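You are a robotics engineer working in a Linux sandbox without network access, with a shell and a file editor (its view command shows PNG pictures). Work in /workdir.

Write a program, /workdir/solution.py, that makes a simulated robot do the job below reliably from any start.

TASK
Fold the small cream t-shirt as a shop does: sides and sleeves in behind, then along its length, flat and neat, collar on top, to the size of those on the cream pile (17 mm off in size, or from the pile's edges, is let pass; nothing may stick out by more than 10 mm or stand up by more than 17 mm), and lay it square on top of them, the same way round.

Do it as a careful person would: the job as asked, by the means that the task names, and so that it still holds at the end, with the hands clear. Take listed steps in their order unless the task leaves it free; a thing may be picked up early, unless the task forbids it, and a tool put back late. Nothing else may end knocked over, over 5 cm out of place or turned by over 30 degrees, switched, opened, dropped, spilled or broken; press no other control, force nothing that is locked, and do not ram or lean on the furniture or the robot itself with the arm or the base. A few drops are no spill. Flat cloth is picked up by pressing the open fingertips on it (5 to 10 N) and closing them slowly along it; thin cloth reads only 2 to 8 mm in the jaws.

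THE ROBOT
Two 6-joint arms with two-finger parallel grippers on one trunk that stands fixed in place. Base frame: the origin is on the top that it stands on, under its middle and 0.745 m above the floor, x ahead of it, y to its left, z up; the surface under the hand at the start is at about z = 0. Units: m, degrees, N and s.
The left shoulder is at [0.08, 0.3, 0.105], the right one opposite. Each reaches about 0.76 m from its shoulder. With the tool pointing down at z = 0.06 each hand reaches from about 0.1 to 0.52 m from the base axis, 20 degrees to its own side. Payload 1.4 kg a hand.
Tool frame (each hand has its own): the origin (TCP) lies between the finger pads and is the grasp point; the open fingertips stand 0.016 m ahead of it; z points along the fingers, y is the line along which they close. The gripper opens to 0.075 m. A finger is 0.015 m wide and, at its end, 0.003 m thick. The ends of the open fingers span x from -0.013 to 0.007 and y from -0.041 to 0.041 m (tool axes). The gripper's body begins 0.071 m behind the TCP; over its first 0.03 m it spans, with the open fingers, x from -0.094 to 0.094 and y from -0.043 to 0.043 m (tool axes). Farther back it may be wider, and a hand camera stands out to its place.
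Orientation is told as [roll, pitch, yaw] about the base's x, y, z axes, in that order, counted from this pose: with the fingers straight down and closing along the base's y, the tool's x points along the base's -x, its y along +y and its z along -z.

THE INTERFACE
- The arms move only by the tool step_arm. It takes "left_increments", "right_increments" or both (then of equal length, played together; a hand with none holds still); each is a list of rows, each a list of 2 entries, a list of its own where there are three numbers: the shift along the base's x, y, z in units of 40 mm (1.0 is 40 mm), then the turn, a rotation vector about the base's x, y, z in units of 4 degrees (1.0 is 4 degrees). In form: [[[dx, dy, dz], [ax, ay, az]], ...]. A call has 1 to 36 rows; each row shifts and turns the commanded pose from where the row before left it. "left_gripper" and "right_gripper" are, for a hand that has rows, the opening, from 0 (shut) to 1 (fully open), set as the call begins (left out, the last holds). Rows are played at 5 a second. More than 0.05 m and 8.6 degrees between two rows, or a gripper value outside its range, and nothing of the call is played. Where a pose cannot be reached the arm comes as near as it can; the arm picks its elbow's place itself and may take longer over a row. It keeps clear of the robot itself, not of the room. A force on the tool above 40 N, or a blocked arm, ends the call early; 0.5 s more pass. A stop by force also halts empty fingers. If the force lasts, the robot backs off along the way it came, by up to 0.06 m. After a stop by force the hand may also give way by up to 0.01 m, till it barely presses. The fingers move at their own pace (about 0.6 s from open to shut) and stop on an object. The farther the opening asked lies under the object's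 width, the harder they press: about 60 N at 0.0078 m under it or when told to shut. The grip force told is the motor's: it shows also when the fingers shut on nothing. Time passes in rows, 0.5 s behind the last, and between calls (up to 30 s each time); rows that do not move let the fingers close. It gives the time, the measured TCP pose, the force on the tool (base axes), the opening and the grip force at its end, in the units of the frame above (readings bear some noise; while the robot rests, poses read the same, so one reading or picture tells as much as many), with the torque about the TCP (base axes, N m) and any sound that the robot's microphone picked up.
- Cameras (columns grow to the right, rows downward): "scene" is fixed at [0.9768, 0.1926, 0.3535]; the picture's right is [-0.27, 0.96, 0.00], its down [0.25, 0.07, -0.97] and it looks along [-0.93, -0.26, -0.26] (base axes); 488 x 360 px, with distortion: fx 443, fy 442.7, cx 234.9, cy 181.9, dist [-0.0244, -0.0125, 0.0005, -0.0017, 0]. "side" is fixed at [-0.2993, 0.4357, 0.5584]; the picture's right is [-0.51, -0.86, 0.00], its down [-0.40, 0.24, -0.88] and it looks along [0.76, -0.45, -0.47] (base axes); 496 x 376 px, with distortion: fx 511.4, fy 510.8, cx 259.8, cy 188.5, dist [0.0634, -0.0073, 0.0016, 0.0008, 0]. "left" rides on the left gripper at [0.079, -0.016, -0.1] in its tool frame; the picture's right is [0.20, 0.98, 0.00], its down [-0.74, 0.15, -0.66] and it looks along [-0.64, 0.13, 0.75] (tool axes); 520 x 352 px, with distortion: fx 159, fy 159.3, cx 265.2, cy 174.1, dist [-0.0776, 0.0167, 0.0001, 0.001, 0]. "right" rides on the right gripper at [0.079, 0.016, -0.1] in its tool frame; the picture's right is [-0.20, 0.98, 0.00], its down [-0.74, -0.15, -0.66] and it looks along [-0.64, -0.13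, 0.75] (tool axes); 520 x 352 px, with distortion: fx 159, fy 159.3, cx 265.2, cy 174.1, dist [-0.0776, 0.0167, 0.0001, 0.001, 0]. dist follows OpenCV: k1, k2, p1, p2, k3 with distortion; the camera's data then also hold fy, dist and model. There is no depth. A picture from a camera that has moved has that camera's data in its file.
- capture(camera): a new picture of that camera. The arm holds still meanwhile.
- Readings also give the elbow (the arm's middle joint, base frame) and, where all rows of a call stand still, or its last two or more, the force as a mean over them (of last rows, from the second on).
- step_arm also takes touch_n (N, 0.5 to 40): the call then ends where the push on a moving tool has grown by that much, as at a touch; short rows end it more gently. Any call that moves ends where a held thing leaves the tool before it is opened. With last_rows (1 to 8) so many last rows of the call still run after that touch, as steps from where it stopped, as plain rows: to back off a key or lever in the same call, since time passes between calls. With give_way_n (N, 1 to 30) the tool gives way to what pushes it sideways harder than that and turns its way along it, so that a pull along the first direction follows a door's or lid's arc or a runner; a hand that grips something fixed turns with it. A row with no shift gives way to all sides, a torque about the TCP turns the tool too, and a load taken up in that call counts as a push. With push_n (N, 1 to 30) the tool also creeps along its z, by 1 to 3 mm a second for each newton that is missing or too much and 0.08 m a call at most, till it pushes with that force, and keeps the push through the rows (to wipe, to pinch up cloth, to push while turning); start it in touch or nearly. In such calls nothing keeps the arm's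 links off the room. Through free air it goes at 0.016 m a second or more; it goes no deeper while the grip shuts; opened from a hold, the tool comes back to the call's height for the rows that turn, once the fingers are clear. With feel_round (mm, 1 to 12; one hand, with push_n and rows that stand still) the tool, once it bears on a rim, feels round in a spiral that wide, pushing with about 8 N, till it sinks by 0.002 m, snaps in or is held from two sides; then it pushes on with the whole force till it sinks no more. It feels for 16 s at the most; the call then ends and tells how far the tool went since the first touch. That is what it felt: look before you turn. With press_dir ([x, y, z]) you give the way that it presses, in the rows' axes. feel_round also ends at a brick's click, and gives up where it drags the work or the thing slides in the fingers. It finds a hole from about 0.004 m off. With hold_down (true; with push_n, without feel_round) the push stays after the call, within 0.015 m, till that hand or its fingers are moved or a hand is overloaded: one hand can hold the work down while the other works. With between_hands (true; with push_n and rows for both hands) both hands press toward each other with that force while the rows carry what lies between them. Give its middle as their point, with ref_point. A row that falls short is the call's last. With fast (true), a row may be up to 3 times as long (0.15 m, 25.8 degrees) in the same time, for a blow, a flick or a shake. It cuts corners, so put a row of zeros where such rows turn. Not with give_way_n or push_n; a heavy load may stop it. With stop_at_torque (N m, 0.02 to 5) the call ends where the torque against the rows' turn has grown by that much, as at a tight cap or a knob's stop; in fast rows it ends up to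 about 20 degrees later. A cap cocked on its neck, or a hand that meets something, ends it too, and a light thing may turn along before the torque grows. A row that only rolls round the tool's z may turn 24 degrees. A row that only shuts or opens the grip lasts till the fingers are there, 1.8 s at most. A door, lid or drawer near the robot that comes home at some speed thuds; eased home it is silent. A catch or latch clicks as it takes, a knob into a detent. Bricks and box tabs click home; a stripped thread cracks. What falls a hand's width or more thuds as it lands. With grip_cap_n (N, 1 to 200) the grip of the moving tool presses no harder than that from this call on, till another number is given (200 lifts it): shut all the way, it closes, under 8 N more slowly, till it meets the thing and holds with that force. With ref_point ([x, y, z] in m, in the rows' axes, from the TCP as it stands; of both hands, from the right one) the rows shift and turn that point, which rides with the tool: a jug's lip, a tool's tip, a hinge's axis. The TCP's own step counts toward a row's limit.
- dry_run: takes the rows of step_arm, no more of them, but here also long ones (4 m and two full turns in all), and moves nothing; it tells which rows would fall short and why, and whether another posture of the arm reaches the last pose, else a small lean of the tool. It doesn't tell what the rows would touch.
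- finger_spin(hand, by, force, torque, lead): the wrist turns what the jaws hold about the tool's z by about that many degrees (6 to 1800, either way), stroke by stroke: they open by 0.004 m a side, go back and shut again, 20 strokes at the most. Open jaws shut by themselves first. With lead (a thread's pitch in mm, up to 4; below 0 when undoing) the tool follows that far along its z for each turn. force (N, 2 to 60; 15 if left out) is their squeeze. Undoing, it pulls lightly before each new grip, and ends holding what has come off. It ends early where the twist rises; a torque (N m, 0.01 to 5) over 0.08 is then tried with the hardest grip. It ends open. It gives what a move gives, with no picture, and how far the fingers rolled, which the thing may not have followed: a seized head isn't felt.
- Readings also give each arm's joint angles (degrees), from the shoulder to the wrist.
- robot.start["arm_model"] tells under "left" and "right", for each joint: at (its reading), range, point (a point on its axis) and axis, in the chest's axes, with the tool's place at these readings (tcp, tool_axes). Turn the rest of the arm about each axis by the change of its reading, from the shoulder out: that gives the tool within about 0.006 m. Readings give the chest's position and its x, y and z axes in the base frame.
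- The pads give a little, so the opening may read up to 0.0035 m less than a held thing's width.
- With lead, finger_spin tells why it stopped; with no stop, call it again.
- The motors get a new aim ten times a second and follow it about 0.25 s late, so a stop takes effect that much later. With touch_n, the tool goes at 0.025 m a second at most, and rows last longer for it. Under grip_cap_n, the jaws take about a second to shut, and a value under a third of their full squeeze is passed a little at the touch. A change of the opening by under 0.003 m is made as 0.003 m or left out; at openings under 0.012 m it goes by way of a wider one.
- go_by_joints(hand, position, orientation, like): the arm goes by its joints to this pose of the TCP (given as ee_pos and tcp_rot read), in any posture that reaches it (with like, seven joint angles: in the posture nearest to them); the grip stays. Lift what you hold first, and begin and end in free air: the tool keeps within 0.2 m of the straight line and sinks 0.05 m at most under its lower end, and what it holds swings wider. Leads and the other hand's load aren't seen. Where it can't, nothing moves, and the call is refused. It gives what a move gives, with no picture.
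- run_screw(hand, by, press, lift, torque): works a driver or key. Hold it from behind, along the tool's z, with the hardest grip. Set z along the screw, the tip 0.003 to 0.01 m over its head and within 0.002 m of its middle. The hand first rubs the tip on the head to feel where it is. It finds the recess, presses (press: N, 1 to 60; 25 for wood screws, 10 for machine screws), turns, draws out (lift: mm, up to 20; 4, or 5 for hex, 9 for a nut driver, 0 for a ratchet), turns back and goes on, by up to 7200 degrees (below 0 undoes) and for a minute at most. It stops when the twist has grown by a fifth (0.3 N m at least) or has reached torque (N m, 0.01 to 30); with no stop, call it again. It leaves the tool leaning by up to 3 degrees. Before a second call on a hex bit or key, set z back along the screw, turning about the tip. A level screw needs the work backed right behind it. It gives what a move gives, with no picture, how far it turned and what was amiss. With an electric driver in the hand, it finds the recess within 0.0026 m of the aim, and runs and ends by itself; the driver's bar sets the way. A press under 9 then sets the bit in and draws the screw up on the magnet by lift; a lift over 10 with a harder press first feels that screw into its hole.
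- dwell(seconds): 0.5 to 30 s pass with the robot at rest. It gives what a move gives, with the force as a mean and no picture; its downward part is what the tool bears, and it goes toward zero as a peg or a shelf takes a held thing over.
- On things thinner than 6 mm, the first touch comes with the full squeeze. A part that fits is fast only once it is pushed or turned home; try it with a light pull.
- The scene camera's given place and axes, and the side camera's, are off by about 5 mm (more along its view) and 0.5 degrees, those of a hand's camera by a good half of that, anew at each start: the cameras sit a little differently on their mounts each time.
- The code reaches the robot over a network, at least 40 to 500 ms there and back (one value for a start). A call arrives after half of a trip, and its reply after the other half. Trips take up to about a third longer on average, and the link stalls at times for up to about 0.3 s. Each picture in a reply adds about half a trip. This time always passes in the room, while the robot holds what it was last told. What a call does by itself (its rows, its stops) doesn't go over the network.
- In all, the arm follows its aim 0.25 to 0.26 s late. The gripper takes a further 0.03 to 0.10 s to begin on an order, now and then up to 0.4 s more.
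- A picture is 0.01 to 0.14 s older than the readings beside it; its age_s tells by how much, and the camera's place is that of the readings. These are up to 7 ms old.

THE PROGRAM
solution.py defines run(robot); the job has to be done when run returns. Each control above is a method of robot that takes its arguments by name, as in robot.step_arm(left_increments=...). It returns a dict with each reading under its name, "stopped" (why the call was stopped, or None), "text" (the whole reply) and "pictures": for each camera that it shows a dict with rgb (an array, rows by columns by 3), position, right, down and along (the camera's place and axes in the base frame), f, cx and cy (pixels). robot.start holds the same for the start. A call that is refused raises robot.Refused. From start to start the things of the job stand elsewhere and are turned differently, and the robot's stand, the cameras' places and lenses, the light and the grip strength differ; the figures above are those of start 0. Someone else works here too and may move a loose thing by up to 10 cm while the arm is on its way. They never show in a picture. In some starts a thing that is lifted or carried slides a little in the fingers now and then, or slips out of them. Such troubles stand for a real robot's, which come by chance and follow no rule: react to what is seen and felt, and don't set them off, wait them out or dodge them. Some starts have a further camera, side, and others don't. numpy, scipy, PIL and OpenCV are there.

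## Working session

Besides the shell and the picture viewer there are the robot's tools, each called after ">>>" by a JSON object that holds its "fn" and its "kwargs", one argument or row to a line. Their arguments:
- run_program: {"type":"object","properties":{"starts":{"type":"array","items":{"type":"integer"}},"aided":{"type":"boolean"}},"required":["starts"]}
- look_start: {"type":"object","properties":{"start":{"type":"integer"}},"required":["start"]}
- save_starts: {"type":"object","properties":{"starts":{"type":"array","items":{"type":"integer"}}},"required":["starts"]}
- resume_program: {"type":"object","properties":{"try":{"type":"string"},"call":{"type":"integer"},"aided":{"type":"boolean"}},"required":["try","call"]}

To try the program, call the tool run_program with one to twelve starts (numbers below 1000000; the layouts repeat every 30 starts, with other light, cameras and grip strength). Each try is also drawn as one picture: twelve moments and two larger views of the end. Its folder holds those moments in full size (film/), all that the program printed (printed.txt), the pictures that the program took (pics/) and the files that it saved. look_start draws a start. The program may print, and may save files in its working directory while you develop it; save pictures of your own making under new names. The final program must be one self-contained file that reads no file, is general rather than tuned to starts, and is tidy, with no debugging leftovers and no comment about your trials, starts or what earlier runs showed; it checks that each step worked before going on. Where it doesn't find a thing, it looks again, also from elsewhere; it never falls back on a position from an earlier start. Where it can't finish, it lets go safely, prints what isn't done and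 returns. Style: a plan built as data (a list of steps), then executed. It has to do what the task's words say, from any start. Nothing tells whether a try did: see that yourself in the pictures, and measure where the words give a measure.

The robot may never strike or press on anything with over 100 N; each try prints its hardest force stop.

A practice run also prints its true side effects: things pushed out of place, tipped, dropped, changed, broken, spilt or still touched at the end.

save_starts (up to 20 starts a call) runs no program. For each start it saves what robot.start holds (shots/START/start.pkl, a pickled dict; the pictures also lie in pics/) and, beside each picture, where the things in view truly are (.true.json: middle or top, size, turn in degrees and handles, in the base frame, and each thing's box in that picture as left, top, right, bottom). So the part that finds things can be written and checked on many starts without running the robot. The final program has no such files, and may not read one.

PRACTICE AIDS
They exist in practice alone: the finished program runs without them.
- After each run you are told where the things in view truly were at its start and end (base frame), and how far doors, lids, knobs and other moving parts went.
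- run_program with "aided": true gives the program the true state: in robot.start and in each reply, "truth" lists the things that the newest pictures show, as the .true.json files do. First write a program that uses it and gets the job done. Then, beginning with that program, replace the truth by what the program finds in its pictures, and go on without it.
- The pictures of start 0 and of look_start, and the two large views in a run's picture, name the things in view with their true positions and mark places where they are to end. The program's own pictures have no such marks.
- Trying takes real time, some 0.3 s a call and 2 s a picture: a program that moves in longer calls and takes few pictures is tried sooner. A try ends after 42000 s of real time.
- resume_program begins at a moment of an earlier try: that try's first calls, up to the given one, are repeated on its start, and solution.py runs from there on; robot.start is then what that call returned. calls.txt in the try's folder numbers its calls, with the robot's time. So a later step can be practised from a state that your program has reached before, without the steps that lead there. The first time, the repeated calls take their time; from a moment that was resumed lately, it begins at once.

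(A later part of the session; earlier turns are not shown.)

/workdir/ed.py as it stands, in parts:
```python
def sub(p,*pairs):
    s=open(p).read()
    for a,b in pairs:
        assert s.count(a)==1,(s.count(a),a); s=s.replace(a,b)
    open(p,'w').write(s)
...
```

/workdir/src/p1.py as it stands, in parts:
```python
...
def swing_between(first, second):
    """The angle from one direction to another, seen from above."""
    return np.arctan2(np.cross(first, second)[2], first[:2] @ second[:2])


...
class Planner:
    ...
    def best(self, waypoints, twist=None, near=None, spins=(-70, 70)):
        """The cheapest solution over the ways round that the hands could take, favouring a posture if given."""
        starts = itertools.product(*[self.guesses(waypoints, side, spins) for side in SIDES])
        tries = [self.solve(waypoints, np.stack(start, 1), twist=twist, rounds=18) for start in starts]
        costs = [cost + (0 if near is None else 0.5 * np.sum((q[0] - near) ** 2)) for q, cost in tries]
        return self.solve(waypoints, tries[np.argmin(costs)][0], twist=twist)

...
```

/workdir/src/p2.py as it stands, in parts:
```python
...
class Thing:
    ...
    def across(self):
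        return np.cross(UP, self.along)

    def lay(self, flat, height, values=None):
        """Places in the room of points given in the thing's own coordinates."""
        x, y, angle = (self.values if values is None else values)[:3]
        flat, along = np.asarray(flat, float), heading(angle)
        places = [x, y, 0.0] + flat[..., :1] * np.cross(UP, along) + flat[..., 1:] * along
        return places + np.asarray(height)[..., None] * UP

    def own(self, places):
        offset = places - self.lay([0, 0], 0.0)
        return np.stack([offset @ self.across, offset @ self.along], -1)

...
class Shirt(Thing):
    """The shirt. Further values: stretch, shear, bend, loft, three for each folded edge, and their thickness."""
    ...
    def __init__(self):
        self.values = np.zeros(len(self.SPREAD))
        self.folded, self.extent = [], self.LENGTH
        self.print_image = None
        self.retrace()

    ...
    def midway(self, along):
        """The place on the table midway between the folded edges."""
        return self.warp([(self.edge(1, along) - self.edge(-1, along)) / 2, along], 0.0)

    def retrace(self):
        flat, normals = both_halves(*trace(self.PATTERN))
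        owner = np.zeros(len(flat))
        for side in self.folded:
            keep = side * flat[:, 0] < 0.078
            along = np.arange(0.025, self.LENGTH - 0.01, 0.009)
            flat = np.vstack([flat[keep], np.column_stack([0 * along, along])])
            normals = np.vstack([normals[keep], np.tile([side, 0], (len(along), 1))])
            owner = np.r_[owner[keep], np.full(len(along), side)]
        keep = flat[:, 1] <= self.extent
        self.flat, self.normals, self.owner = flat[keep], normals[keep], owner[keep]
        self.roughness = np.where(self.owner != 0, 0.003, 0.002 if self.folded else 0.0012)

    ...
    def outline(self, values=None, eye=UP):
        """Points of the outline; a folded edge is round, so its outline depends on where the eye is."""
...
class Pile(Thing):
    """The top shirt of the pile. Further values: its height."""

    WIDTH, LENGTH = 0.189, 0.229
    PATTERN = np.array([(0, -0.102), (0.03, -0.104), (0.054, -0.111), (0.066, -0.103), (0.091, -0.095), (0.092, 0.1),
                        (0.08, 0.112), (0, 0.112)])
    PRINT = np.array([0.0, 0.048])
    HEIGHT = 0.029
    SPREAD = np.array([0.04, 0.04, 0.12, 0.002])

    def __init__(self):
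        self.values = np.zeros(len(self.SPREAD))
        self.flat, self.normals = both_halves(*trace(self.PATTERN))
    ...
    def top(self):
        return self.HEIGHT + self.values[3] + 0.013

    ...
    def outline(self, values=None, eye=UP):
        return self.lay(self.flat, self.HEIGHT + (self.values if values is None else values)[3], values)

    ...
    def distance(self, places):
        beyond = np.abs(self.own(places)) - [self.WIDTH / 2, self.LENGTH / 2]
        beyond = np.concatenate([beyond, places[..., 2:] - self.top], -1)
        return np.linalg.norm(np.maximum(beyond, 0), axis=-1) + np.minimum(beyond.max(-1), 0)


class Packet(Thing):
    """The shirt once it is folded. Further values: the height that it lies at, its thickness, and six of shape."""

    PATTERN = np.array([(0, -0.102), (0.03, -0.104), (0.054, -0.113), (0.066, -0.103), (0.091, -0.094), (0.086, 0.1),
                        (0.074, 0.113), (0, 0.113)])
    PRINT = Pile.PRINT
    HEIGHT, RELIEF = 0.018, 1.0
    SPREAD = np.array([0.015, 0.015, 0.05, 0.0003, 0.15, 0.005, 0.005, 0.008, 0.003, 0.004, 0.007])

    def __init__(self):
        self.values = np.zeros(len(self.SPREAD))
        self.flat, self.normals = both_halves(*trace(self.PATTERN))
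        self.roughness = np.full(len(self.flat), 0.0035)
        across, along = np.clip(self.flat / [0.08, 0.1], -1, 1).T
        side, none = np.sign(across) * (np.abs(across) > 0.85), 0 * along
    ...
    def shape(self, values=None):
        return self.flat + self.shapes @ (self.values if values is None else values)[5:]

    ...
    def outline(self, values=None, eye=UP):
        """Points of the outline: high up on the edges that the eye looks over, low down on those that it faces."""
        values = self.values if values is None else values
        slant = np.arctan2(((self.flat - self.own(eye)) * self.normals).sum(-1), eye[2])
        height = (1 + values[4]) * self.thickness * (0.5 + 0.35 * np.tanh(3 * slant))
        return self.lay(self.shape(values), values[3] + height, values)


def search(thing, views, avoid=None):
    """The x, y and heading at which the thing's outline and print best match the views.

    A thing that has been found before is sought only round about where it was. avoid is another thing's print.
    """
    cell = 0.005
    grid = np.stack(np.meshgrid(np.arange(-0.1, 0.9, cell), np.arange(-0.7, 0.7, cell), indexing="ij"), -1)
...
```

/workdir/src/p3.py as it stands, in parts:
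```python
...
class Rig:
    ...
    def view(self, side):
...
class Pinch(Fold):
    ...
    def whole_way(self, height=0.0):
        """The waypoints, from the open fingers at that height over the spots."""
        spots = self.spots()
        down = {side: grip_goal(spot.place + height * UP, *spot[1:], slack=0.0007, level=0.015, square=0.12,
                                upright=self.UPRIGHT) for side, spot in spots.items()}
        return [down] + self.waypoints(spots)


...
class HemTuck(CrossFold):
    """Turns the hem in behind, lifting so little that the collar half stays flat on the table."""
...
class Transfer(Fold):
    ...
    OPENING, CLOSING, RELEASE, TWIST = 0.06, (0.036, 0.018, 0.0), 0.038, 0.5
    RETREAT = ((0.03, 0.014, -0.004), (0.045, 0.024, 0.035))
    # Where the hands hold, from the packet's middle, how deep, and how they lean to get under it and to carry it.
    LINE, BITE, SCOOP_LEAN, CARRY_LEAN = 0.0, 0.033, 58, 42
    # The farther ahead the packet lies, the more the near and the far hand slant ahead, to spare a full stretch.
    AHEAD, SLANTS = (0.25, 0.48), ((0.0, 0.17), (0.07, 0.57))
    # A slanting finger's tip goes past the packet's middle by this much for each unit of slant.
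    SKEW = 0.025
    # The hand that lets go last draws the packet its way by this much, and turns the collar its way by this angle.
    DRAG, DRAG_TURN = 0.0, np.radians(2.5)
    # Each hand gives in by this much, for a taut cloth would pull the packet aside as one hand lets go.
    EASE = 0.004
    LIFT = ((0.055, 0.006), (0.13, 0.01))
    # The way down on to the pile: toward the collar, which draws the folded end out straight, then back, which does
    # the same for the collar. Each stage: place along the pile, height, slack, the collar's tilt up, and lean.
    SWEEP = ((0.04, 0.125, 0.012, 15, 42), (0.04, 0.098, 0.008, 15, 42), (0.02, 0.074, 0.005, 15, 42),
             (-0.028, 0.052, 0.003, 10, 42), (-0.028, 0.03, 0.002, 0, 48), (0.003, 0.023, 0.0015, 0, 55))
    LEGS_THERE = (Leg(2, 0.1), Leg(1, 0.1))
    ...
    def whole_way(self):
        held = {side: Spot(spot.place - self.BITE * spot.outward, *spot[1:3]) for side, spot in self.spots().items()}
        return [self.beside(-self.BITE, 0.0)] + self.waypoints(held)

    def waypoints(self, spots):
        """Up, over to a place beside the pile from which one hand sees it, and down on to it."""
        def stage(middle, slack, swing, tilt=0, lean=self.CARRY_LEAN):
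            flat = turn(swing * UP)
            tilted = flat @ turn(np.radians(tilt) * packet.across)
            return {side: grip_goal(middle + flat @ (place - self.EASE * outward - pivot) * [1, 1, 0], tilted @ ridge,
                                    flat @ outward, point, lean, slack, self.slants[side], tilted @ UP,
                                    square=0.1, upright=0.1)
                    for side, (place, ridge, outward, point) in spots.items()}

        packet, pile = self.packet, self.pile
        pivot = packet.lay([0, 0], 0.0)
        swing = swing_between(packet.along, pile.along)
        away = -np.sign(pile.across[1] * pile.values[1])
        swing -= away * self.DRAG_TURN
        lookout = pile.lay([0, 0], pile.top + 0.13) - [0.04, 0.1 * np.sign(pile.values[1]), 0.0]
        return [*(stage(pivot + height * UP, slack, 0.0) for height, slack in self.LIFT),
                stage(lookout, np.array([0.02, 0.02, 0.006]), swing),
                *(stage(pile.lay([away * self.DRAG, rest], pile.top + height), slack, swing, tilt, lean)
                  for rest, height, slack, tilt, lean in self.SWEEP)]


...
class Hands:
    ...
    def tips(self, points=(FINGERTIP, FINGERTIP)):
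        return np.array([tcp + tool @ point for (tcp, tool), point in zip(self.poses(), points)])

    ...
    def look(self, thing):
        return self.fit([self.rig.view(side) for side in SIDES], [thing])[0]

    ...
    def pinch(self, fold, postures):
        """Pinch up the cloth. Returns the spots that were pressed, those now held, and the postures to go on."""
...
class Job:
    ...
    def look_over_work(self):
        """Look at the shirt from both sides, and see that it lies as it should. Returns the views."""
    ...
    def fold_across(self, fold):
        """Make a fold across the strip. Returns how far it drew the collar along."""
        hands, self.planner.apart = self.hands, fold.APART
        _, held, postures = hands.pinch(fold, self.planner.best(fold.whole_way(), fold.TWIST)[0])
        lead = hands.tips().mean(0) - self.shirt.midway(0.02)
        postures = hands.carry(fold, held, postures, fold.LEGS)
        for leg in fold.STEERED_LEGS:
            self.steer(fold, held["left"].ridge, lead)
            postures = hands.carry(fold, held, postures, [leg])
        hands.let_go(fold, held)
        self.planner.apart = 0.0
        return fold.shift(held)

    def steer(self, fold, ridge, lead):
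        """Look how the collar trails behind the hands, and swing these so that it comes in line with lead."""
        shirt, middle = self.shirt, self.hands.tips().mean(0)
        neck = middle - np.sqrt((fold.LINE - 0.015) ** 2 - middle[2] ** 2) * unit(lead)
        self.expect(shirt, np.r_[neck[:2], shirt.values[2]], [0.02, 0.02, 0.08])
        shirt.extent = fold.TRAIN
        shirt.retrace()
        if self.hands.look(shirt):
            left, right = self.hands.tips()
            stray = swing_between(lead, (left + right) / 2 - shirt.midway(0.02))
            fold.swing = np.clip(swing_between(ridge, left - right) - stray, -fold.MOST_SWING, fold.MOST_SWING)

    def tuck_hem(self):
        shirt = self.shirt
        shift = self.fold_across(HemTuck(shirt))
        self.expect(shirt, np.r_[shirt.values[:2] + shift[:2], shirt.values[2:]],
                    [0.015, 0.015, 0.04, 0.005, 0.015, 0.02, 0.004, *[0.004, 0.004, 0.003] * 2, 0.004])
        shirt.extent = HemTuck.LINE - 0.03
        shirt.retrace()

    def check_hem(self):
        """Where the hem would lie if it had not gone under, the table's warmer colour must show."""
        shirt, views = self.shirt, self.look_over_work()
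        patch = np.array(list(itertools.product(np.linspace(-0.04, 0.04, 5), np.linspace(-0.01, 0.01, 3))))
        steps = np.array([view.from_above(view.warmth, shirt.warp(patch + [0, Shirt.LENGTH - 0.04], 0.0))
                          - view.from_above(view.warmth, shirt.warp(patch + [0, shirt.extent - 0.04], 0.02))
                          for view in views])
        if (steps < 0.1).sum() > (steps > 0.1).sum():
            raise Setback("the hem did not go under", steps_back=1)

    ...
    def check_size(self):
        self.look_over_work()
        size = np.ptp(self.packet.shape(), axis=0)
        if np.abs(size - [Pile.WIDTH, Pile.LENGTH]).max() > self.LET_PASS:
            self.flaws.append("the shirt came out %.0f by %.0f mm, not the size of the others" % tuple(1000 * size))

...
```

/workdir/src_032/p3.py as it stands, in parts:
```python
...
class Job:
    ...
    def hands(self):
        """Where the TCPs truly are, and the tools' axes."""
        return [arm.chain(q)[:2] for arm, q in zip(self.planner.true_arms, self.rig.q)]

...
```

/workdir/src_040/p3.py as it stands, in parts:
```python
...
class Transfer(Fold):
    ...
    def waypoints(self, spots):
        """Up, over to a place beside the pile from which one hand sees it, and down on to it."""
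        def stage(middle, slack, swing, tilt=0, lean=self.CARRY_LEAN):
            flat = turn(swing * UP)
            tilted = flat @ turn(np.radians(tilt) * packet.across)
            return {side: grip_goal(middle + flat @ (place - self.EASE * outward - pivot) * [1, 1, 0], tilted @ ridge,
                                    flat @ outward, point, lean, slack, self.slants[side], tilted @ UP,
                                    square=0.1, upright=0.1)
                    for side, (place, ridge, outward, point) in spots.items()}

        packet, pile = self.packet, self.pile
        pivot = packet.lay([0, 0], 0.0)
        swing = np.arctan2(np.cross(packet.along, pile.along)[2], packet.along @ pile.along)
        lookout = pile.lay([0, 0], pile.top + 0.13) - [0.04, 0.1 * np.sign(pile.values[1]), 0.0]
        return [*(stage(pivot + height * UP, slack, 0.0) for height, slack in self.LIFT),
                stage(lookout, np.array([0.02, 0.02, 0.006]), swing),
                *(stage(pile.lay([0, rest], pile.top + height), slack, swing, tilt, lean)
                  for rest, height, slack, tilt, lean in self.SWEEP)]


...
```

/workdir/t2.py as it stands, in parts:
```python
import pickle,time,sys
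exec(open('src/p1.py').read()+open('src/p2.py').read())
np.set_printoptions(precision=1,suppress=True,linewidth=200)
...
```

```bash
cd /workdir && cat src/p1.py; cat src/dev.py src/ex.py src/vary.py; cat ink.py
```

```text
"""Fold the cream t-shirt as a shop does and lay it on the cream pile.

Both hands pinch the cloth on a fold line, lift it until it hangs, and sweep it
down so that the hanging part goes underneath: first each side with its sleeve,
then the hem. The middle is then drawn on over the hem, which rolls the fold up
to half the length. Last, a finger slides under each side of the folded shirt to
carry it to the pile. The hand cameras are matched against the outlines of shirt
and pile, which tells both where these are and where the fingertips truly are.
"""
import copy
import itertools
from collections import namedtuple

import cv2
import numpy as np
from scipy.linalg import block_diag
from scipy.ndimage import map_coordinates
from scipy.spatial.transform import Rotation

SIDES = ("left", "right")
UP = np.array([0.0, 0.0, 1.0])
TOOL_X, TOOL_Y, TOOL_Z = np.eye(3)
TOOL_DOWN = np.diag([-1.0, 1.0, -1.0])
FINGERTIP = np.array([-0.003, 0.0, 0.016])
TIP_CORNERS = np.array([(-0.006, 0.0, 0.016), (0.007, 0.0, 0.016)])
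LENS = np.array([0.079, 0.0, -0.1])
FULL_GAP = 0.075


class Failed(Exception):
    """A step did not work and cannot be put right."""


class Setback(Failed):
    """A step did not work, but may after a new look round, from so many steps back."""

    def __init__(self, reason, steps_back=0):
        super().__init__(reason)
        self.steps_back = steps_back


def unit(vector):
    return vector / np.linalg.norm(vector, axis=-1, keepdims=True)


def part(vector, direction):
    """The part of the vector that runs along that direction."""
    return (vector * direction).sum(-1, keepdims=True) * direction


def turn(rotvec):
    return Rotation.from_rotvec(rotvec).as_matrix()


def turn_between(first, second):
    return Rotation.from_matrix(second @ np.swapaxes(first, -1, -2)).as_rotvec()


def swing_between(first, second):
    """The angle from one direction to another, seen from above."""
    return np.arctan2(np.cross(first, second)[2], first[:2] @ second[:2])


def heading(angle):
    return np.array([np.cos(angle), np.sin(angle), 0.0])


# ---------------------------------------------------------------- kinematics

class Arm:
    """One arm's kinematics, and the balls that stand for its bulk."""

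    JOINTS = [0, 1, 3, 4, 5, 6]
    # Link, place in the link's axes and radius (mm), from the foot outward.
    BALLS = np.array([
        (0, 29, 0, 0, 55), (1, 3, 10, 0, 58), (1, 2, 67, -2, 45), (1, 0, 125, -2, 41), (1, 0, 199, 2, 48),
        (1, 9, 257, -3, 53), (1, -14, 262, 1, 48), (2, 28, 35, -43, 59), (2, -26, 31, -48, 60), (2, 0, 85, -42, 47),
        (2, 0, 141, -31, 41), (2, 0, 195, -14, 42), (2, 0, 251, 4, 53), (3, 0, 87, -24, 40), (3, 0, 86, 20, 34),
        (4, -42, 3, 0, 37), (4, -32, 27, -4, 27), (5, -85, 45, -62, 13), (5, -85, -45, -62, 13), (5, -45, 0, -80, 25),
        (5, -8, 45, -64, 20), (5, -8, -45, -64, 20), (5, 34, -13, -124, 8), (5, 88, -17, -110, 17),
        (5, -10, 0, -37, 24), (5, -3, 0, 0, 20)])
    LINKS, OFFSETS, RADII = BALLS[:, 0], BALLS[:, 1:4] / 1000, BALLS[:, 4] / 1000
    UPPER, WRIST = LINKS <= 1, LINKS >= 3

    def __init__(self, start, side):
        model, chest = start["arm_model"][side], np.array(start["chest position"])
        self.sign = 1.0 if side == "left" else -1.0
        self.rest = np.radians(np.array(model["at"])[self.JOINTS])
        self.low, self.high = np.radians(np.array(model["range"])[self.JOINTS]).T
        self.points = np.array(model["point"])[self.JOINTS] + chest
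        self.axes = unit(np.array(model["axis"])[self.JOINTS])
        self.tcp = np.array(model["tcp"]) + chest
        self.tool = Rotation.from_matrix(np.array(model["tool_axes"]).T).as_matrix()

    def flawed(self, flaws):
        """A copy with a small turn and shift before each joint and before the tool, and six errors of angle."""
        arm, rot, shift, places, rots = copy.copy(self), np.eye(3), 0.0, [], []
        twists = flaws[:42].reshape(7, 6)
        for pivot, small_turn, small_shift in zip([*self.points, self.tcp], turn(twists[:, :3]), twists[:, 3:]):
            places.append(rot @ (pivot + small_shift) + shift)
            rot = rot @ small_turn
            shift = places[-1] - rot @ pivot
            rots.append(rot)
        arm.points, arm.tcp, arm.tool = np.array(places[:6]), places[6], rot @ self.tool
        arm.axes = np.einsum("kij,kj->ki", rots[:6], self.axes)
        arm.rest = self.rest - flaws[42:]
        return arm

    def chain(self, q):
        """TCP, tool axes, joint points and joint axes for joint angles of shape (..., 6)."""
        rot, shift = np.broadcast_to(np.eye(3), q.shape[:-1] + (3, 3)), 0.0
        points, axes = [], []
        for k, cross in enumerate(np.cross(np.eye(3), self.axes[:, None])):
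            points.append(rot @ self.points[k] + shift)
            axes.append(rot @ self.axes[k])
            angle = (q[..., k] - self.rest[k])[..., None, None]
            rot = rot @ (np.eye(3) + np.sin(angle) * cross + (1 - np.cos(angle)) * (cross @ cross))
            shift = points[k] - rot @ self.points[k]
        return rot @ self.tcp + shift, rot @ self.tool, np.stack(points, -2), np.stack(axes, -2)

    def angles_for(self, tcp, tool, q):
        """Joint angles near q that give this pose."""
        for _ in range(6):
            here, axes_here, points, axes = self.chain(q)
            jacobian = np.vstack([np.cross(axes, here - points).T, axes.T])
            error = np.r_[tcp - here, turn_between(axes_here, tool)]
            q = q + np.linalg.solve(jacobian.T @ jacobian + 1e-5 * np.eye(6), jacobian.T @ error)
        return q

    def balls(self, chain):
        tcp, tool, points, axes = chain
        pivots = axes[..., :5, :] * np.array([self.sign, 1, 1, 1, self.sign])[:, None]
        across = unit(np.cross(pivots, np.diff(points, axis=-2)))
        frames = np.stack([pivots, np.cross(across, pivots), across], -1)
        frames = np.concatenate([frames, tool[..., None, :, :] * [1, self.sign, 1]], -3)[..., self.LINKS, :, :]
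        origins = np.concatenate([points[..., :5, :], tcp[..., None, :]], -2)[..., self.LINKS, :]
        return origins + np.einsum("...ij,...j->...i", frames, self.OFFSETS)


# ------------------------------------------------------------------ postures

# A point of the tool is to be at a place, give or take slack. Each aim is
# (axis of the tool, direction in the room, wanted cosine between them, slack).
Goal = namedtuple("Goal", "point place slack aims")


def grip_goal(place, ridge, outward, point, lean=0.0, slack=0.002, slant=(0.0, 0.0), up=UP,
              level=0.35, square=0.25, upright=0.6):
    """That point of the fingers at place, closing across ridge, the wrist leaning outward by lean degrees.

    slant is how far the closing line and the fingers point along ridge. square and upright are
    the slacks of these two, and level is that of the lean.
    """
    fingers = -np.cos(np.radians(lean)) * up - np.sin(np.radians(lean)) * outward
    return Goal(point, place, slack,
                [(TOOL_Y, ridge, slant[0], square), (TOOL_Y, fingers, 0.0, level),
                 (TOOL_Z, ridge, slant[1], upright), (TOOL_Z, fingers, 1.0, 0.6)])


def look_goal(target, height, wide, aside=0.0):
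    """The camera looking at target from that height and that shift aside, the wide side of its view along wide."""
    clear_view, sight = unit(np.array([-0.24, 0.0, 1.0])), -unit(height * UP + aside)
    return Goal(LENS, target + height * UP + aside, 0.03,
                [(clear_view, np.cross(wide, sight), 0.0, 0.06), (clear_view, wide, 0.0, 0.35),
                 (TOOL_X, wide, 0.0, 0.3), (TOOL_Z, sight, 1.0, 0.5)])


class Planner:
    """Finds joint angles for both arms along a row of waypoints by least squares."""

    MAST = np.array([(-0.08 * z, 0.0, z) for z in (0.025, 0.085, 0.14, 0.2, 0.26, 0.32)])
    MAST_RADII = np.array([0.06, 0.04, 0.026, 0.025, 0.025, 0.025])
    JOINT_MARGIN = np.radians([8, 8, 30, 4, 15, 6])
    RAISE = np.radians([0, -15, -10, 0, 0])
    ROOM = 0.44

    def __init__(self, arms):
        self.arms = self.true_arms = arms
        self.pile = None
        self.bounds = [-self.ROOM, self.ROOM]
        self.wariness = self.apart = 0.0

    def hindrances(self, q, true_balls, floor):
        """How far the arms come too near their limits, themselves and the room, in units of slack."""
        def gaps(first, second, first_radii, second_radii):
            squares = (first ** 2).sum(-1)[..., None] + (second ** 2).sum(-1)[..., None, :]
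            squares = squares - 2 * first @ np.swapaxes(second, -1, -2)
            return (np.sqrt(np.maximum(squares, 1e-9)) - second_radii).min(-1) - first_radii

        radii, upper, wrist = Arm.RADII, Arm.UPPER, Arm.WRIST
        read_balls = [arm.balls(arm.chain(q[..., k, :])) for k, arm in enumerate(self.arms)]
        near = [room + self.apart + self.wariness - gaps(*balls, radii, radii)
                for room, balls in ((0.016, read_balls), (0.008, true_balls))]
        margin = radii[wrist] + 0.008
        margin[-1] = -0.02
        for k, arm in enumerate(self.arms):
            read, true = read_balls[k], true_balls[k][..., wrist, :]
            for others, sizes in ((read[..., upper, :], radii[upper]), (self.MAST, self.MAST_RADII)):
                near.append(0.01 + self.wariness - gaps(read[..., wrist, :], others, radii[wrist], sizes))
            near.append(np.maximum(margin, radii[wrist] + floor[:, None]) - true[..., 2])
            sideways = true_balls[k][..., 1]
            near.append(np.maximum(sideways - self.bounds[1], self.bounds[0] - sideways) + radii)
            if self.pile is not None:
                berth = np.maximum(margin + self.apart, radii[wrist] + floor[:, None] / 2)
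                near.append(berth - self.pile.distance(true))
            angles = q[..., k, :]
            beyond = np.maximum(arm.low - angles, angles - arm.high) + self.JOINT_MARGIN
            near.append(0.15 * beyond + self.wariness / 2)
        return np.maximum(np.concatenate(near, -1), 0) / 0.004

    def terms(self, q, wishes, floor):
        """Residuals of each waypoint, what is to change little between waypoints, and what over the whole way."""
        points, places, slacks, axes, directions, cosines, aim_slacks, span, twist = wishes
        chains = [arm.chain(q[..., k, :]) for k, arm in enumerate(self.true_arms)]
        tcp, tool = (np.stack([chain[i] for chain in chains], -2 - i) for i in (0, 1))
        there = tcp + np.einsum("...ij,...j->...i", tool, points)
        aims = (np.einsum("...ij,...tj,...ti->...t", tool, axes, directions) - cosines) / aim_slacks
        line = there[..., 0, :] - there[..., 1, :]
        stretch = span * (np.linalg.norm(line, axis=-1) - np.linalg.norm(places[:, 0] - places[:, 1], axis=-1)) / 0.001
        flat = q.shape[:-2] + (-1,)
        between_tips = unit(np.diff(tcp + tool @ FINGERTIP, axis=-2)[..., 0, :])
        line_in_hands = np.einsum("...kij,...i->...kj", tool, between_tips).reshape(flat)
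        balls = [arm.balls(chain) for arm, chain in zip(self.arms, chains)]
        residuals = [((there - places) / slacks).reshape(flat), aims.reshape(flat), stretch[..., None],
                     self.hindrances(q, balls, floor)]
        steady = [q.reshape(flat) / 0.5, tool.reshape(flat) / 0.45, tcp.reshape(flat) / 0.3, line_in_hands / twist]
        return np.concatenate(residuals, -1), np.concatenate(steady, -1), line_in_hands / max(twist, 0.5)

    def solve(self, waypoints, q, floor=-1.0, fixed=(), twist=None, rounds=40):
        """Joint angles (waypoints, 2, 6) near the guess q, and their cost. Waypoints in fixed stay as guessed.

        With twist the hands hold cloth between them: they keep their distance, and each turns against
        the line between them by about that little from one waypoint to the next.
        """
        count = len(waypoints)
        free = Goal(FINGERTIP, UP, 1e3, [(TOOL_Z, UP, 0.0, 1e3)] * 4)
        goals = [[waypoint.get(side, free) for side in SIDES] for waypoint in waypoints]
        wishes = [np.array([[goal[i] * np.ones(3) for goal in pair] for pair in goals]) for i in range(3)]
        wishes += [np.array([[[aim[i] for aim in goal.aims] for goal in pair] for pair in goals]) for i in range(4)]
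        wishes += [np.array([bool(twist and waypoint) for waypoint in waypoints]), twist or np.inf]
        floor = np.ones(count) * floor
        loose = np.ones((count, 12), bool)
        loose[list(fixed)] = False
        loose = loose.ravel()
        nudges = np.vstack([np.zeros(12), 1e-4 * np.eye(12)]).reshape(13, 1, 2, 6)

        def linearise(q):
            terms = self.terms(q + nudges, wishes, floor)
            blocks = np.eye(count), np.diff(np.eye(count), axis=0), np.eye(count) - np.eye(count)[0]
            jacobian = [np.einsum("ab,jbm->ambj", block, (term[1:] - term[0]) / 1e-4).reshape(-1, 12 * count)
                        for block, term in zip(blocks, terms)]
            residual = np.concatenate([(block @ term[0]).ravel() for block, term in zip(blocks, terms)])
            live = residual != 0
            return residual[live], np.vstack(jacobian)[live][:, loose]

        damping = 30.0
        residual, jacobian = linearise(q)
        for _ in range(rounds):
            step = np.zeros(12 * count)
            step[loose] = -np.linalg.solve(jacobian.T @ jacobian + damping * np.eye(loose.sum()), jacobian.T @ residual)
            trial = q + np.clip(step, -0.4, 0.4).reshape(q.shape)
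            outcome = linearise(trial)
            gain = residual @ residual - outcome[0] @ outcome[0]
            if gain > 0:
                q, (residual, jacobian), damping = trial, outcome, damping / 3
                if gain < 0.01 and damping < 10:
                    break
            else:
                damping = damping * 5 + 1
        return q, residual @ residual

    def guesses(self, waypoints, side, spins):
        """First guesses for one arm: one for each way round that the hand could take."""
        arm = self.arms[SIDES.index(side)]
        places = np.array([waypoint[side].place for waypoint in waypoints]) - arm.points[0]
        reach = np.clip(np.hypot(places[:, 0], places[:, 1]), 0.15, 0.7)
        q = np.tile(np.radians([0.0, 0.0, 0.0, 50.0, 90.0, 0.0]), (len(waypoints), 1))
        q[:, 0] = np.arctan2(places[:, 1], places[:, 0]) * arm.axes[0, 2]
        q[:, 1] = np.radians(np.interp(reach, [0.15, 0.4, 0.7], [-25, 15, 55]))
        q[:, 2] = np.radians(np.interp(reach, [0.15, 0.4, 0.7], [130, 90, 45]))
        return [q + np.radians([0, 0, 0, 0, 0, spin]) for spin in spins]

    def best(self, waypoints, twist=None, near=None, spins=(-70, 70)):
        """The cheapest solution over the ways round that the hands could take, favouring a posture if given."""
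        starts = itertools.product(*[self.guesses(waypoints, side, spins) for side in SIDES])
        tries = [self.solve(waypoints, np.stack(start, 1), twist=twist, rounds=18) for start in starts]
        costs = [cost + (0 if near is None else 0.5 * np.sum((q[0] - near) ** 2)) for q, cost in tries]
        return self.solve(waypoints, tries[np.argmin(costs)][0], twist=twist)

    def transit(self, first, last, least_share=0.0):
        """A way through free air between two postures; where it must, by a detour toward the resting posture."""
        ways = []
        for share in (least_share, 0.6, 1.0):
            via = (first + last) / 2
            via[:, :5] += share * (np.array([arm.rest[:5] for arm in self.arms]) + self.RAISE - via[:, :5])
            legs = [np.linspace(one, other, int(np.clip(np.abs(other - one).max() / 0.15, 1, 7)) + 1)
                    for one, other in ((first, via), (via, last))]
            q = np.concatenate([legs[0], legs[1][1:]])
            q = self.solve([{}] * len(q), q, floor=0.06, fixed=(0, -1), rounds=25)[0]
            fine = np.linspace(q[:-1], q[1:], 5, axis=1).reshape(-1, 2, 6)
            balls = [arm.balls(arm.chain(fine[:, k])) for k, arm in enumerate(self.true_arms)]
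            near = self.hindrances(fine, balls, np.full(len(fine), -1.0))
            ways.append(((near - np.maximum(near[0], near[-1])).max(), q[1:]))
            if ways[-1][0] < 1.5:
                break
        return min(ways, key=lambda way: way[0])[1]


# ================= development only
import os, pickle, time, traceback
np.set_printoptions(precision=1, suppress=True, linewidth=220)
START = int(os.getcwd().split('start')[-1].split('_')[0]) if 'start' in os.getcwd() else -1
_f = open('log.txt', 'w'); _t0 = time.time(); _J = []; _n = [0]; _views = []; _calls = []; _truth = []
SNAP_STEPS = (10,)
def log(*a): print(*a, file=_f, flush=True)
def _wrap(cls, name, before=None, after=None):
    orig = getattr(cls, name)
    def f(self, *a, **k):
        if before: before(self, *a, **k)
        r = orig(self, *a, **k)
        if after: after(self, r, *a, **k)
        return r
    setattr(cls, name, f); return f
def _snap(tag, cams=('scene', 'side')):
    rig = _J[0].hands.rig
    for c in cams:
        try: r = rig.robot.capture(camera=c)
        except Exception: continue
        _n[0] += 1; cv2.imwrite('s%03d_%s_%s.jpg' % (_n[0], tag, c), r['pictures'][c]['rgb'][:, :, ::-1], [1, 93])
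        if 'truth' in r: _truth.append((_n[0], tag, r['truth']))
def _before(rig, rows, **k): _calls.append(dict(q0=rig.q.copy(), pose0=list(rig.poses), trail=rig.trailing.copy(), rows=rows, k=k))
def _play(rig, ok, rows, **k):
    r = rig.reply; j = _J[0].hands; _calls[-1].update(q1=rig.q.copy(), pose1=list(rig.poses), ok=ok, text=r['text'])
    why = '' if ok else 'CUT %s ' % r['stopped'] + ' / '.join(l for l in r['text'].split('\n') if 'reach' in l or 'stop' in l or 'sound' in l)
    log('t%.0f w%.0f n%d' % (r['t'], time.time() - _t0, len(next(iter(rows.values())))), *('%s=%s' % (a[:4], b) for a, b in k.items() if a != 'press_dir'), 'tips', *(j.tips() * 1e3), 'gap', rig.gaps * 1e3, 'Fz', *[r[s + '_contact_force'][2] for s in SIDES], why)
_wrap(Rig, 'play', before=_before, after=_play)
def _follow(rig, ok, path, **k):
    j = _J[0].hands; want = np.array([(lambda c: c[0] + c[1] @ FINGERTIP)(a.chain(q)) for a, q in zip(j.planner.true_arms, path[-1])])
    log('      miss', *((j.tips() - want) * 1e3), 'dq', np.degrees(np.abs(rig.q - path[-1]).max(1)))
    _calls[-1]['path'] = np.array(path)
    if rig.gaps.max() < 0.015 and _step_now[0] in SNAP_STEPS and len(path) + _step_now[0] > 8: _snap('held')
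_wrap(Rig, 'follow', after=_follow)
_wrap(Hands, 'let_go', after=lambda j, r, fold, spots: len(spots) == 1 and _snap('gone'))
def _overlay(W, v, things, z=2):
    im = v.lens['rgb']; im = np.clip(im * (235 / np.percentile(im, 97)), 0, 255).astype(np.uint8)[:, :, ::-1]; im = cv2.resize(im, None, fx=z, fy=z, interpolation=cv2.INTER_CUBIC)
    for t in things:
        seen = W.edges(v, t, np.arange(-2, 2.1))[3]
        for p, s in zip(v.project(t.outline(None, v.place)), seen): cv2.circle(im, tuple(np.round((p + .5) * z - .5).astype(int).tolist()), 2, (0, 200, 0) if s else (0, 0, 255), -1)
        for p in t.marks(v)[1]: cv2.circle(im, tuple(np.round((p + .5) * z - .5).astype(int).tolist()), 3, (255, 255, 0), 1)
    return im
def _obs(W, shares, v, things, **k):
    _n[0] += 1; cv2.imwrite('s%03d_fit_%s.jpg' % (_n[0], v.side), _overlay(W, v, things), [1, 85])
    rot, sh = W.correction(v.side, v.q); tip = rot @ (v.tcp + v.tool @ FINGERTIP) + sh; s = W.shirt.values
    log('   fit%d' % _n[0], v.side[0], np.array(shares) * 100, 'tip own', _J[0].work.own(tip) * 1e3, 'z%.1f' % (tip[2] * 1e3), 'marks', len(_J[0].work.marks(v)[0]), 'shirt', _J[0].work.values[:3] * [1e3, 1e3, 57.3], _J[0].work.values[3:] * 1e3 if W.shirt.folded else '', 'pile', W.pile.values * [1e3, 1e3, 57.3, 1e3])
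    _views.append(dict(n=_n[0], pic=v.lens, side=v.side, q=v.q, tcp=v.tcp, tool=v.tool, gap=v.gap, place=v.place, axes=v.axes, read_place=v.read_place, obstacles=v.obstacles, shirt=s.copy(), folded=list(W.shirt.folded), pile=W.pile.values.copy(), packet=W.packet.values.copy(), at=_step_now[0], shares=shares))
_wrap(World, 'observe', after=_obs)
_wrap(Job, '__init__', after=lambda j, r, robot: _J.append(j))
def _top(j, r, goals):
    for v in r:
        j.world.settle(v); _views.append(dict(n=-_n[0], step=_step_now[0], pic=v.lens, side=v.side, q=v.q, tcp=v.tcp, tool=v.tool, gap=v.gap, place=v.place, axes=v.axes, read_place=v.read_place, obstacles=v.obstacles, shirt=j.world.shirt.values.copy(), folded=list(j.world.shirt.folded), pile=j.world.pile.values.copy()))
_wrap(Hands, 'look_from', after=_top); _step_now = [0]; _count = [0]
class _Robot:
    def __init__(s, robot, start): s.robot, s.start, s.Refused = robot, start, robot.Refused
    def __getattr__(s, name):
        def f(**k): _count[0] += 1; return getattr(s.robot, name)(**k)
        return f
def _save(j, i):
    W, g = j.world, j.hands.rig
    pickle.dump(dict(start=dict(g.robot.start), mean=W.mean, cov=W.cov, last_q=W.last_q, folded=j.shirt.folded, extent=j.shirt.extent, apart=j.planner.apart, print_image=j.shirt.print_image, trailing=g.trailing, lens=g.lens_shifts, reply={k: v for k, v in g.reply.items() if k != 'pictures'}, room=j.room, count=_count[0], packed=j.work is j.packet), open('job%d.pkl' % i, 'wb'))
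def _load(j, S):
    W, g = j.world, j.hands.rig
    W.adopt(S['mean']); W.cov, W.last_q, j.shirt.folded, j.shirt.print_image, g.trailing, g.lens_shifts = (S[k] for k in ('cov', 'last_q', 'folded', 'print_image', 'trailing', 'lens'))
    j.shirt.extent = S.get('extent', Shirt.LENGTH); j.planner.apart = S.get('apart', 0); j.room = S.get('room', .475 if abs(j.pile.values[1]) < .32 else .515); j.shirt.retrace(); g.read(S['reply']); j.planner.true_arms = [W.true_arm(s) for s in SIDES]; j.keep_clear_of_pile(); j.work = j.packet if S['packed'] else j.shirt; j.work.found = j.pile.found = True; _count[0] = S['count']
def _step(i, name, fn):
    def f(job, **k):
        if i < _first[0]: return
        if i in (3, 5, 7, 9, 10, 11) and not os.path.exists('job%d.pkl' % i): _save(job, i)
        _step_now[0] = i; log('==', i, name, 'call', _count[0])
        try: return fn(job, **k)
        except Failed as e: log('TROUBLE', repr(e)); print('trouble', i, e); raise
        finally:
            if i == len(PLAN) - 1: _snap('end')
            elif i in (2, 4, 6, 8, 9): _snap('fold')
    return f
PLAN[:] = [Step(n, _step(i, n, f), a) for i, (n, f, a) in enumerate(PLAN)]
_wrap(Hands, 'scoop', after=lambda h, r, *a: _snap('grip', ('left', 'right')))
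_run = run; _first = [0]; RESUME = None
def run(robot):
    global START
    start = robot.start
    if RESUME:
        S = pickle.load(open('/workdir/runs/%s/job%d.pkl' % RESUME[:2], 'rb')); start = S['start']; _first[0] = RESUME[-1]; START = 'R'
        _wrap(Job, '__init__', after=lambda j, r, robot: _load(j, S))
    for k, v in VARY.get(START, {}).items(): setattr(globals()[k.split('.')[0]], k.split('.')[1], v)
    log('start', START, RESUME, VARY.get(START))
    for t in start.get('truth', []):
        if 'shirt' in t['name']: log('   truth', {k: v for k, v in t.items() if k in ('centre', 'yaw', 'neck', 'own_corners')})
    try: _run(_Robot(robot, start))
    except Exception: log(traceback.format_exc()); print(traceback.format_exc()[-400:])
    pickle.dump(dict(cams={c: {k: np.array(v) for k, v in p.items() if k != 'rgb'} for c, p in start['pictures'].items()}, views=_views, calls=_calls, truth=_truth, start={k: v for k, v in start.items() if k != 'pictures'}), open('views.pkl', 'wb'))
PLAN[:]=PLAN[:9]
_ref=[]
def _state(tag):
    j=_J[0]; _snap('held',('scene',)); N=np.array([x for x in _truth[-1][2] if 'neck' in x][0]['neck']); l,r=j.hands.tips(); m=(l+r)/2
    if not _ref: _ref.extend([N,m,unit(j.shirt.midway(.3)-j.shirt.midway(.02)),j.shirt.warp([0,0],0)])
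    N0,m0,al,E0=_ref; M=np.array([np.cross(UP,al),al])
    log('ST %s hands %+.0f,%.0f yaw%+.1f dz%+.0f neck %+.0f,%.0f est %+.0f,%.0f'%(tag,*M@(m-m0)*1e3,np.degrees(swing_between(M[0]*np.sign(al[0]),l-r)),(l-r)[2]*1e3*np.sign(al[0]),*M@(N-N0)*1e3,*M@(j.shirt.warp([0,0],0)-E0)*1e3))
_wrap(Hands,'hover',after=lambda *a:_state('hover'))
_wrap(Hands,'pinch',after=lambda *a:_state('pinch'))
_wrap(Job,'steer',after=lambda j,r,f,*a:_state('sw%+.1f'%np.degrees(f.swing)))
_wrap(Hands,'let_go',before=lambda *a:_state('end'))
VARY = {}
import sys,warnings; from top import *
warnings.simplefilter('ignore'); ims=[]
for d in sys.argv[1:]:
    D=pickle.load(open(d+'/views.pkl','rb')); out=''
    for step,h in ((8,.03),(12,.07)):
        V=[v for v in D['views'] if v.get('at')==step][-2:]
        if not V: continue
        P=Pile(); P.values=V[-1]['pile' if step==12 else 'packet']; g=np.stack(np.meshgrid(*[np.arange(-.1,.1,.004)]*2),-1)+P.PRINT; I=[mk(v).ink(P.lay(g,h)) for v in V]
        c=lambda w:'%+.0f,%.0f'%tuple(np.average(g.reshape(-1,2),0,np.nan_to_num(w).ravel()+1e-9)*1e3)
        out+=' | '+c(np.fmin(*I))+' ('+c(I[0])+' '+c(I[1])+')'
        if step==12: out+=' fit %+.0f,%.0f'%tuple(P.own(np.r_[V[-1]['packet'][:2],0])*1e3); ims.append(np.vstack([np.nan_to_num(i,nan=.3) for i in I]))
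    print(d[5:].replace('_start','s'),out)
cv2.imwrite('v/t.jpg',cv2.resize(np.hstack(ims)*255,None,fx=2,fy=2))
```

```bash
cd /workdir && rm -rf src_052 && cp -r src src_052 && cat > /tmp/e.py <<'EOF'
from ed import *
sub('src/p3.py',
('''        _, held, postures = hands.pinch(fold, self.planner.best(fold.whole_way(), fold.TWIST)[0])
        lead = hands.tips().mean(0) - self.shirt.midway(0.02)
''','''        pressed, held, postures = hands.pinch(fold, self.planner.best(fold.whole_way(), fold.TWIST)[0])
        lead = (pressed["left"].place + pressed["right"].place) / 2 - self.shirt.midway(0.02)
'''),
('''            self.steer(fold, held["left"].ridge, lead)''','''            self.steer(fold, held, lead)'''),
('''    def steer(self, fold, ridge, lead):
        """Look how the collar trails behind the hands, and swing these so that it comes in line with lead."""
        shirt, middle = self.shirt, self.hands.tips().mean(0)
''','''    def steer(self, fold, held, lead):
        """Look how the collar trails behind the hands, and swing these so that it comes in line with lead."""
        shirt, extent, points = self.shirt, self.shirt.extent, [spot.point for spot in held.values()]
        middle = self.hands.tips(points).mean(0)
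'''),
('''        shirt.extent = fold.TRAIN
        shirt.retrace()
        if self.hands.look(shirt):
            left, right = self.hands.tips()
            stray = swing_between(lead, (left + right) / 2 - shirt.midway(0.02))
            fold.swing = np.clip(swing_between(ridge, left - right) - stray, -fold.MOST_SWING, fold.MOST_SWING)
''','''        shirt.retrace(fold.TRAIN)
        if self.hands.look(shirt):
            left, right = self.hands.tips(points)
            stray = swing_between(lead, (left + right) / 2 - shirt.midway(0.02))
            swing = swing_between(held["left"].ridge, left - right) - stray
            fold.swing = np.clip(swing, -fold.MOST_SWING, fold.MOST_SWING)
        shirt.retrace(extent)
'''),
('''        shirt.extent = HemTuck.LINE - 0.03
        shirt.retrace()
''','''        shirt.retrace(HemTuck.LINE - 0.03)
'''),
('''    # The hand that lets go last draws the packet its way by this much, and turns the collar its way by this angle.
    DRAG, DRAG_TURN = 0.0, np.radians(2.5)''','''    # The hand that lets go last turns the collar its way by this angle.
    DRAG = np.radians(2.5)'''),
('''        swing = swing_between(packet.along, pile.along)
        away = -np.sign(pile.across[1] * pile.values[1])
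        swing -= away * self.DRAG_TURN
''','''        swing = swing_between(packet.along, pile.along) + self.DRAG * np.sign(pile.across[1] * pile.values[1])
'''),
('pile.lay([away * self.DRAG, rest], pile.top + height)','pile.lay([0, rest], pile.top + height)'),
('''        self.look_over_work()
        edges = self.pile.own(self.packet.outline())
        off = np.abs(np.array([edges.max(0), -edges.min(0)]) - [Pile.WIDTH / 2, Pile.LENGTH / 2]).max()
''','''        """Outlines of one colour are easily taken for each other, so the print must be in its place as well."""
        views, pile = self.look_over_work(), self.pile
        edges = pile.own(self.packet.outline())
        stray = pile.own(self.packet.print_place(views)) - Packet.INK
        off = np.abs([edges.max(0) - pile.SIZE / 2, edges.min(0) + pile.SIZE / 2, stray]).max()
'''),
('np.abs(size - [Pile.WIDTH, Pile.LENGTH])','np.abs(size - Pile.SIZE)'),
)
sub('src/p2.py',
('''        self.folded, self.extent = [], self.LENGTH
        self.print_image = None
''','''        self.folded, self.print_image = [], None
'''),
('''    def retrace(self):
''','''    def retrace(self, extent=LENGTH):
        """Trace the outline as it is with the sides that are folded, as far as extent from the neck."""
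'''),
('''        keep = flat[:, 1] <= self.extent
        self.flat, self.normals, self.owner = flat[keep], normals[keep], owner[keep]
''','''        keep = flat[:, 1] <= extent
        self.extent, self.flat, self.normals, self.owner = extent, flat[keep], normals[keep], owner[keep]
'''),
('    WIDTH, LENGTH = 0.189, 0.229\n','    SIZE = np.array([0.189, 0.229])\n'),
('[self.WIDTH / 2, self.LENGTH / 2]','self.SIZE / 2'),
('''    PRINT = Pile.PRINT
''','''    PRINT, INK = Pile.PRINT, np.array([0.0, 0.02])
'''),
('''        return self.lay(self.shape(values), values[3] + height, values)
''','''        return self.lay(self.shape(values), values[3] + height, values)

    def print_place(self, views):
        """The middle of the ink that both views show on top."""
        grid = np.stack(np.meshgrid(*[np.arange(-0.1, 0.1, 0.004)] * 2), -1) + self.PRINT
        places = self.lay(grid, self.values[3] + 0.028)
        ink = np.nan_to_num(np.fmin(*[view.ink(places) for view in views]))
        return np.average(places.reshape(-1, 3), 0, ink.ravel() + 1e-9)
'''))
sub('src/dev.py',("j.shirt.extent = S.get('extent', Shirt.LENGTH); ",""),("j.shirt.retrace()","j.shirt.retrace(S['extent'])"))
EOF
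python /tmp/e.py 2>&1 || PYTHONPATH=/workdir python /tmp/e.py; grep -n "Pile.WIDTH\|Pile.LENGTH\|\.extent *=" *.py src/p*.py | cut -c1-140; ./build.sh; cat top.py | cut -c1-260; cat fin.py | cut -c1-260
```

```text
solution.py:456:        self.folded, self.extent = [], self.LENGTH
solution.py:1499:        shirt.extent = fold.TRAIN
solution.py:1511:        shirt.extent = HemTuck.LINE - 0.03
solution.py:1535:        if np.abs(size - [Pile.WIDTH, Pile.LENGTH]).max() > self.LET_PASS:
solution.py:1589:        off = np.abs(np.array([edges.max(0), -edges.min(0)]) - [Pile.WIDTH / 2, Pile.LENGTH / 2]).max()
solution.py:1695:    j.shirt.extent = S.get('extent', Shirt.LENGTH); j.planner.apart = S.get('apart', 0); j.room = S.get('room', .475 if abs
steer.py:20:            W.forget(W.slots[sh][:3],np.r_[(m-np.sqrt(.2**2-m[2]**2)*M[1])[:2],sh.values[2]],[.02,.02,.08]); W.forget(W.slots[sh
# top.py out cols size run ... -> the end, seen from above by the near hand, in the estimated pile frame; also the strip before the last fold with run:strip
import sys,pickle,glob,cv2,numpy as np
exec(''.join(open('/workdir/src/%s.py'%n).read() for n in ('p1','p2')),globals())
def load(run): return pickle.load(open(glob.glob('/workdir/runs/'+run.replace('s','_start')+'')[0]+'/views.pkl','rb'))
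def mk(d):
    v=View(d['pic'],d['side'],d['q'],d['tcp'],d['tool'],d['gap']); v.place,v.axes,v.obstacles=d['place'],d['axes'],d['obstacles']; return v
if __name__=='__main__':
  out,cols,size=sys.argv[1],int(sys.argv[2]),int(sys.argv[3]); ims=[]
  for run in sys.argv[4:]:
    D=load(run.split(':')[0]); V=[d for d in D['views'] if 'step' in d]; V=V[-2:]; P=Pile(); P.values=V[-1]['pile']
    d=min(V,key=lambda d:np.linalg.norm(d['place'][:2]-P.values[:2])); v=mk(d); h=.16
    g=np.stack(np.meshgrid(np.linspace(h,-h,size),np.linspace(-h,h,size)),-1)*[-1,1]; px=v.project(P.lay(g*[-1,1],.052)).astype(np.float32)
    im=cv2.remap(d['pic']['rgb'][:,:,::-1].copy(),px[...,0],px[...,1],cv2.INTER_CUBIC); im=np.clip(im*(240/np.percentile(im,98)),0,255).astype(np.uint8)
    f=lambda p:tuple(np.round((np.array(p)*[-1,1]+h)/(2*h)*size).astype(int).tolist())
    cv2.rectangle(im,f((-.0945,-.1145)),f((.0945,.1145)),(0,200,0),1); cv2.rectangle(im,f((-.1115,-.1315)),f((.1115,.1315)),(0,0,255),1); cv2.putText(im,run,(4,16),0,.5,(255,255,0),1); ims.append(im)
  while len(ims)%cols: ims.append(0*ims[0])
  cv2.imwrite(out,np.vstack([np.hstack(ims[i:i+cols]) for i in range(0,len(ims),cols)]),[1,88])
# fin.py runs -> truth at the end in the pile's frame
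import pickle,sys,numpy as np
for d in sys.argv[1:]:
    D=pickle.load(open(d+'/views.pkl','rb')); out=d[5:].replace('_start','s'); P=None
    for n,tag,t in D['truth']:
        p=[x for x in t if x['name'].startswith('folded') and x['centre'][2]>.02]
        if p: P=p[0]
    if P is None: continue
    a=np.radians(P['yaw']+270); al=np.array([np.cos(a),np.sin(a),0]); M=np.array([np.cross([0,0,1],al),al,[0,0,1]]); g=lambda p:np.round((np.array(p)-np.array(P['centre'])*[1,1,0])@M.T*1e3).astype(int); s=lambda P:' '.join(','.join(map(str,p)) for p in P)
    for want in ('gone','end'):
        X=[x for n,tag,t in D['truth'] if tag==want for x in t if 'neck' in x]
        if not X: continue
        x=X[-1]; c=g(x['corners'])[:,:2]; c=c[np.lexsort((c[:,0]>0,c[:,1]>0))]
        out+=' | N%s top%.0f'%(s([g(x['neck'])[:2]]),x['top_z']*1e3)
        if want=='end': out+=' mid %s corn %s'%(s([g(x['centre'])[:2]]),s(c))
    V=[v for v in D['views'] if v.get('at')==12]
    if V: v=V[-1]['packet']; out+=' fit w%.0f/%.0f l%.0f'%(182+2e3*v[5],172+2e3*v[6],226+1e3*v[7])
    print(out)
```

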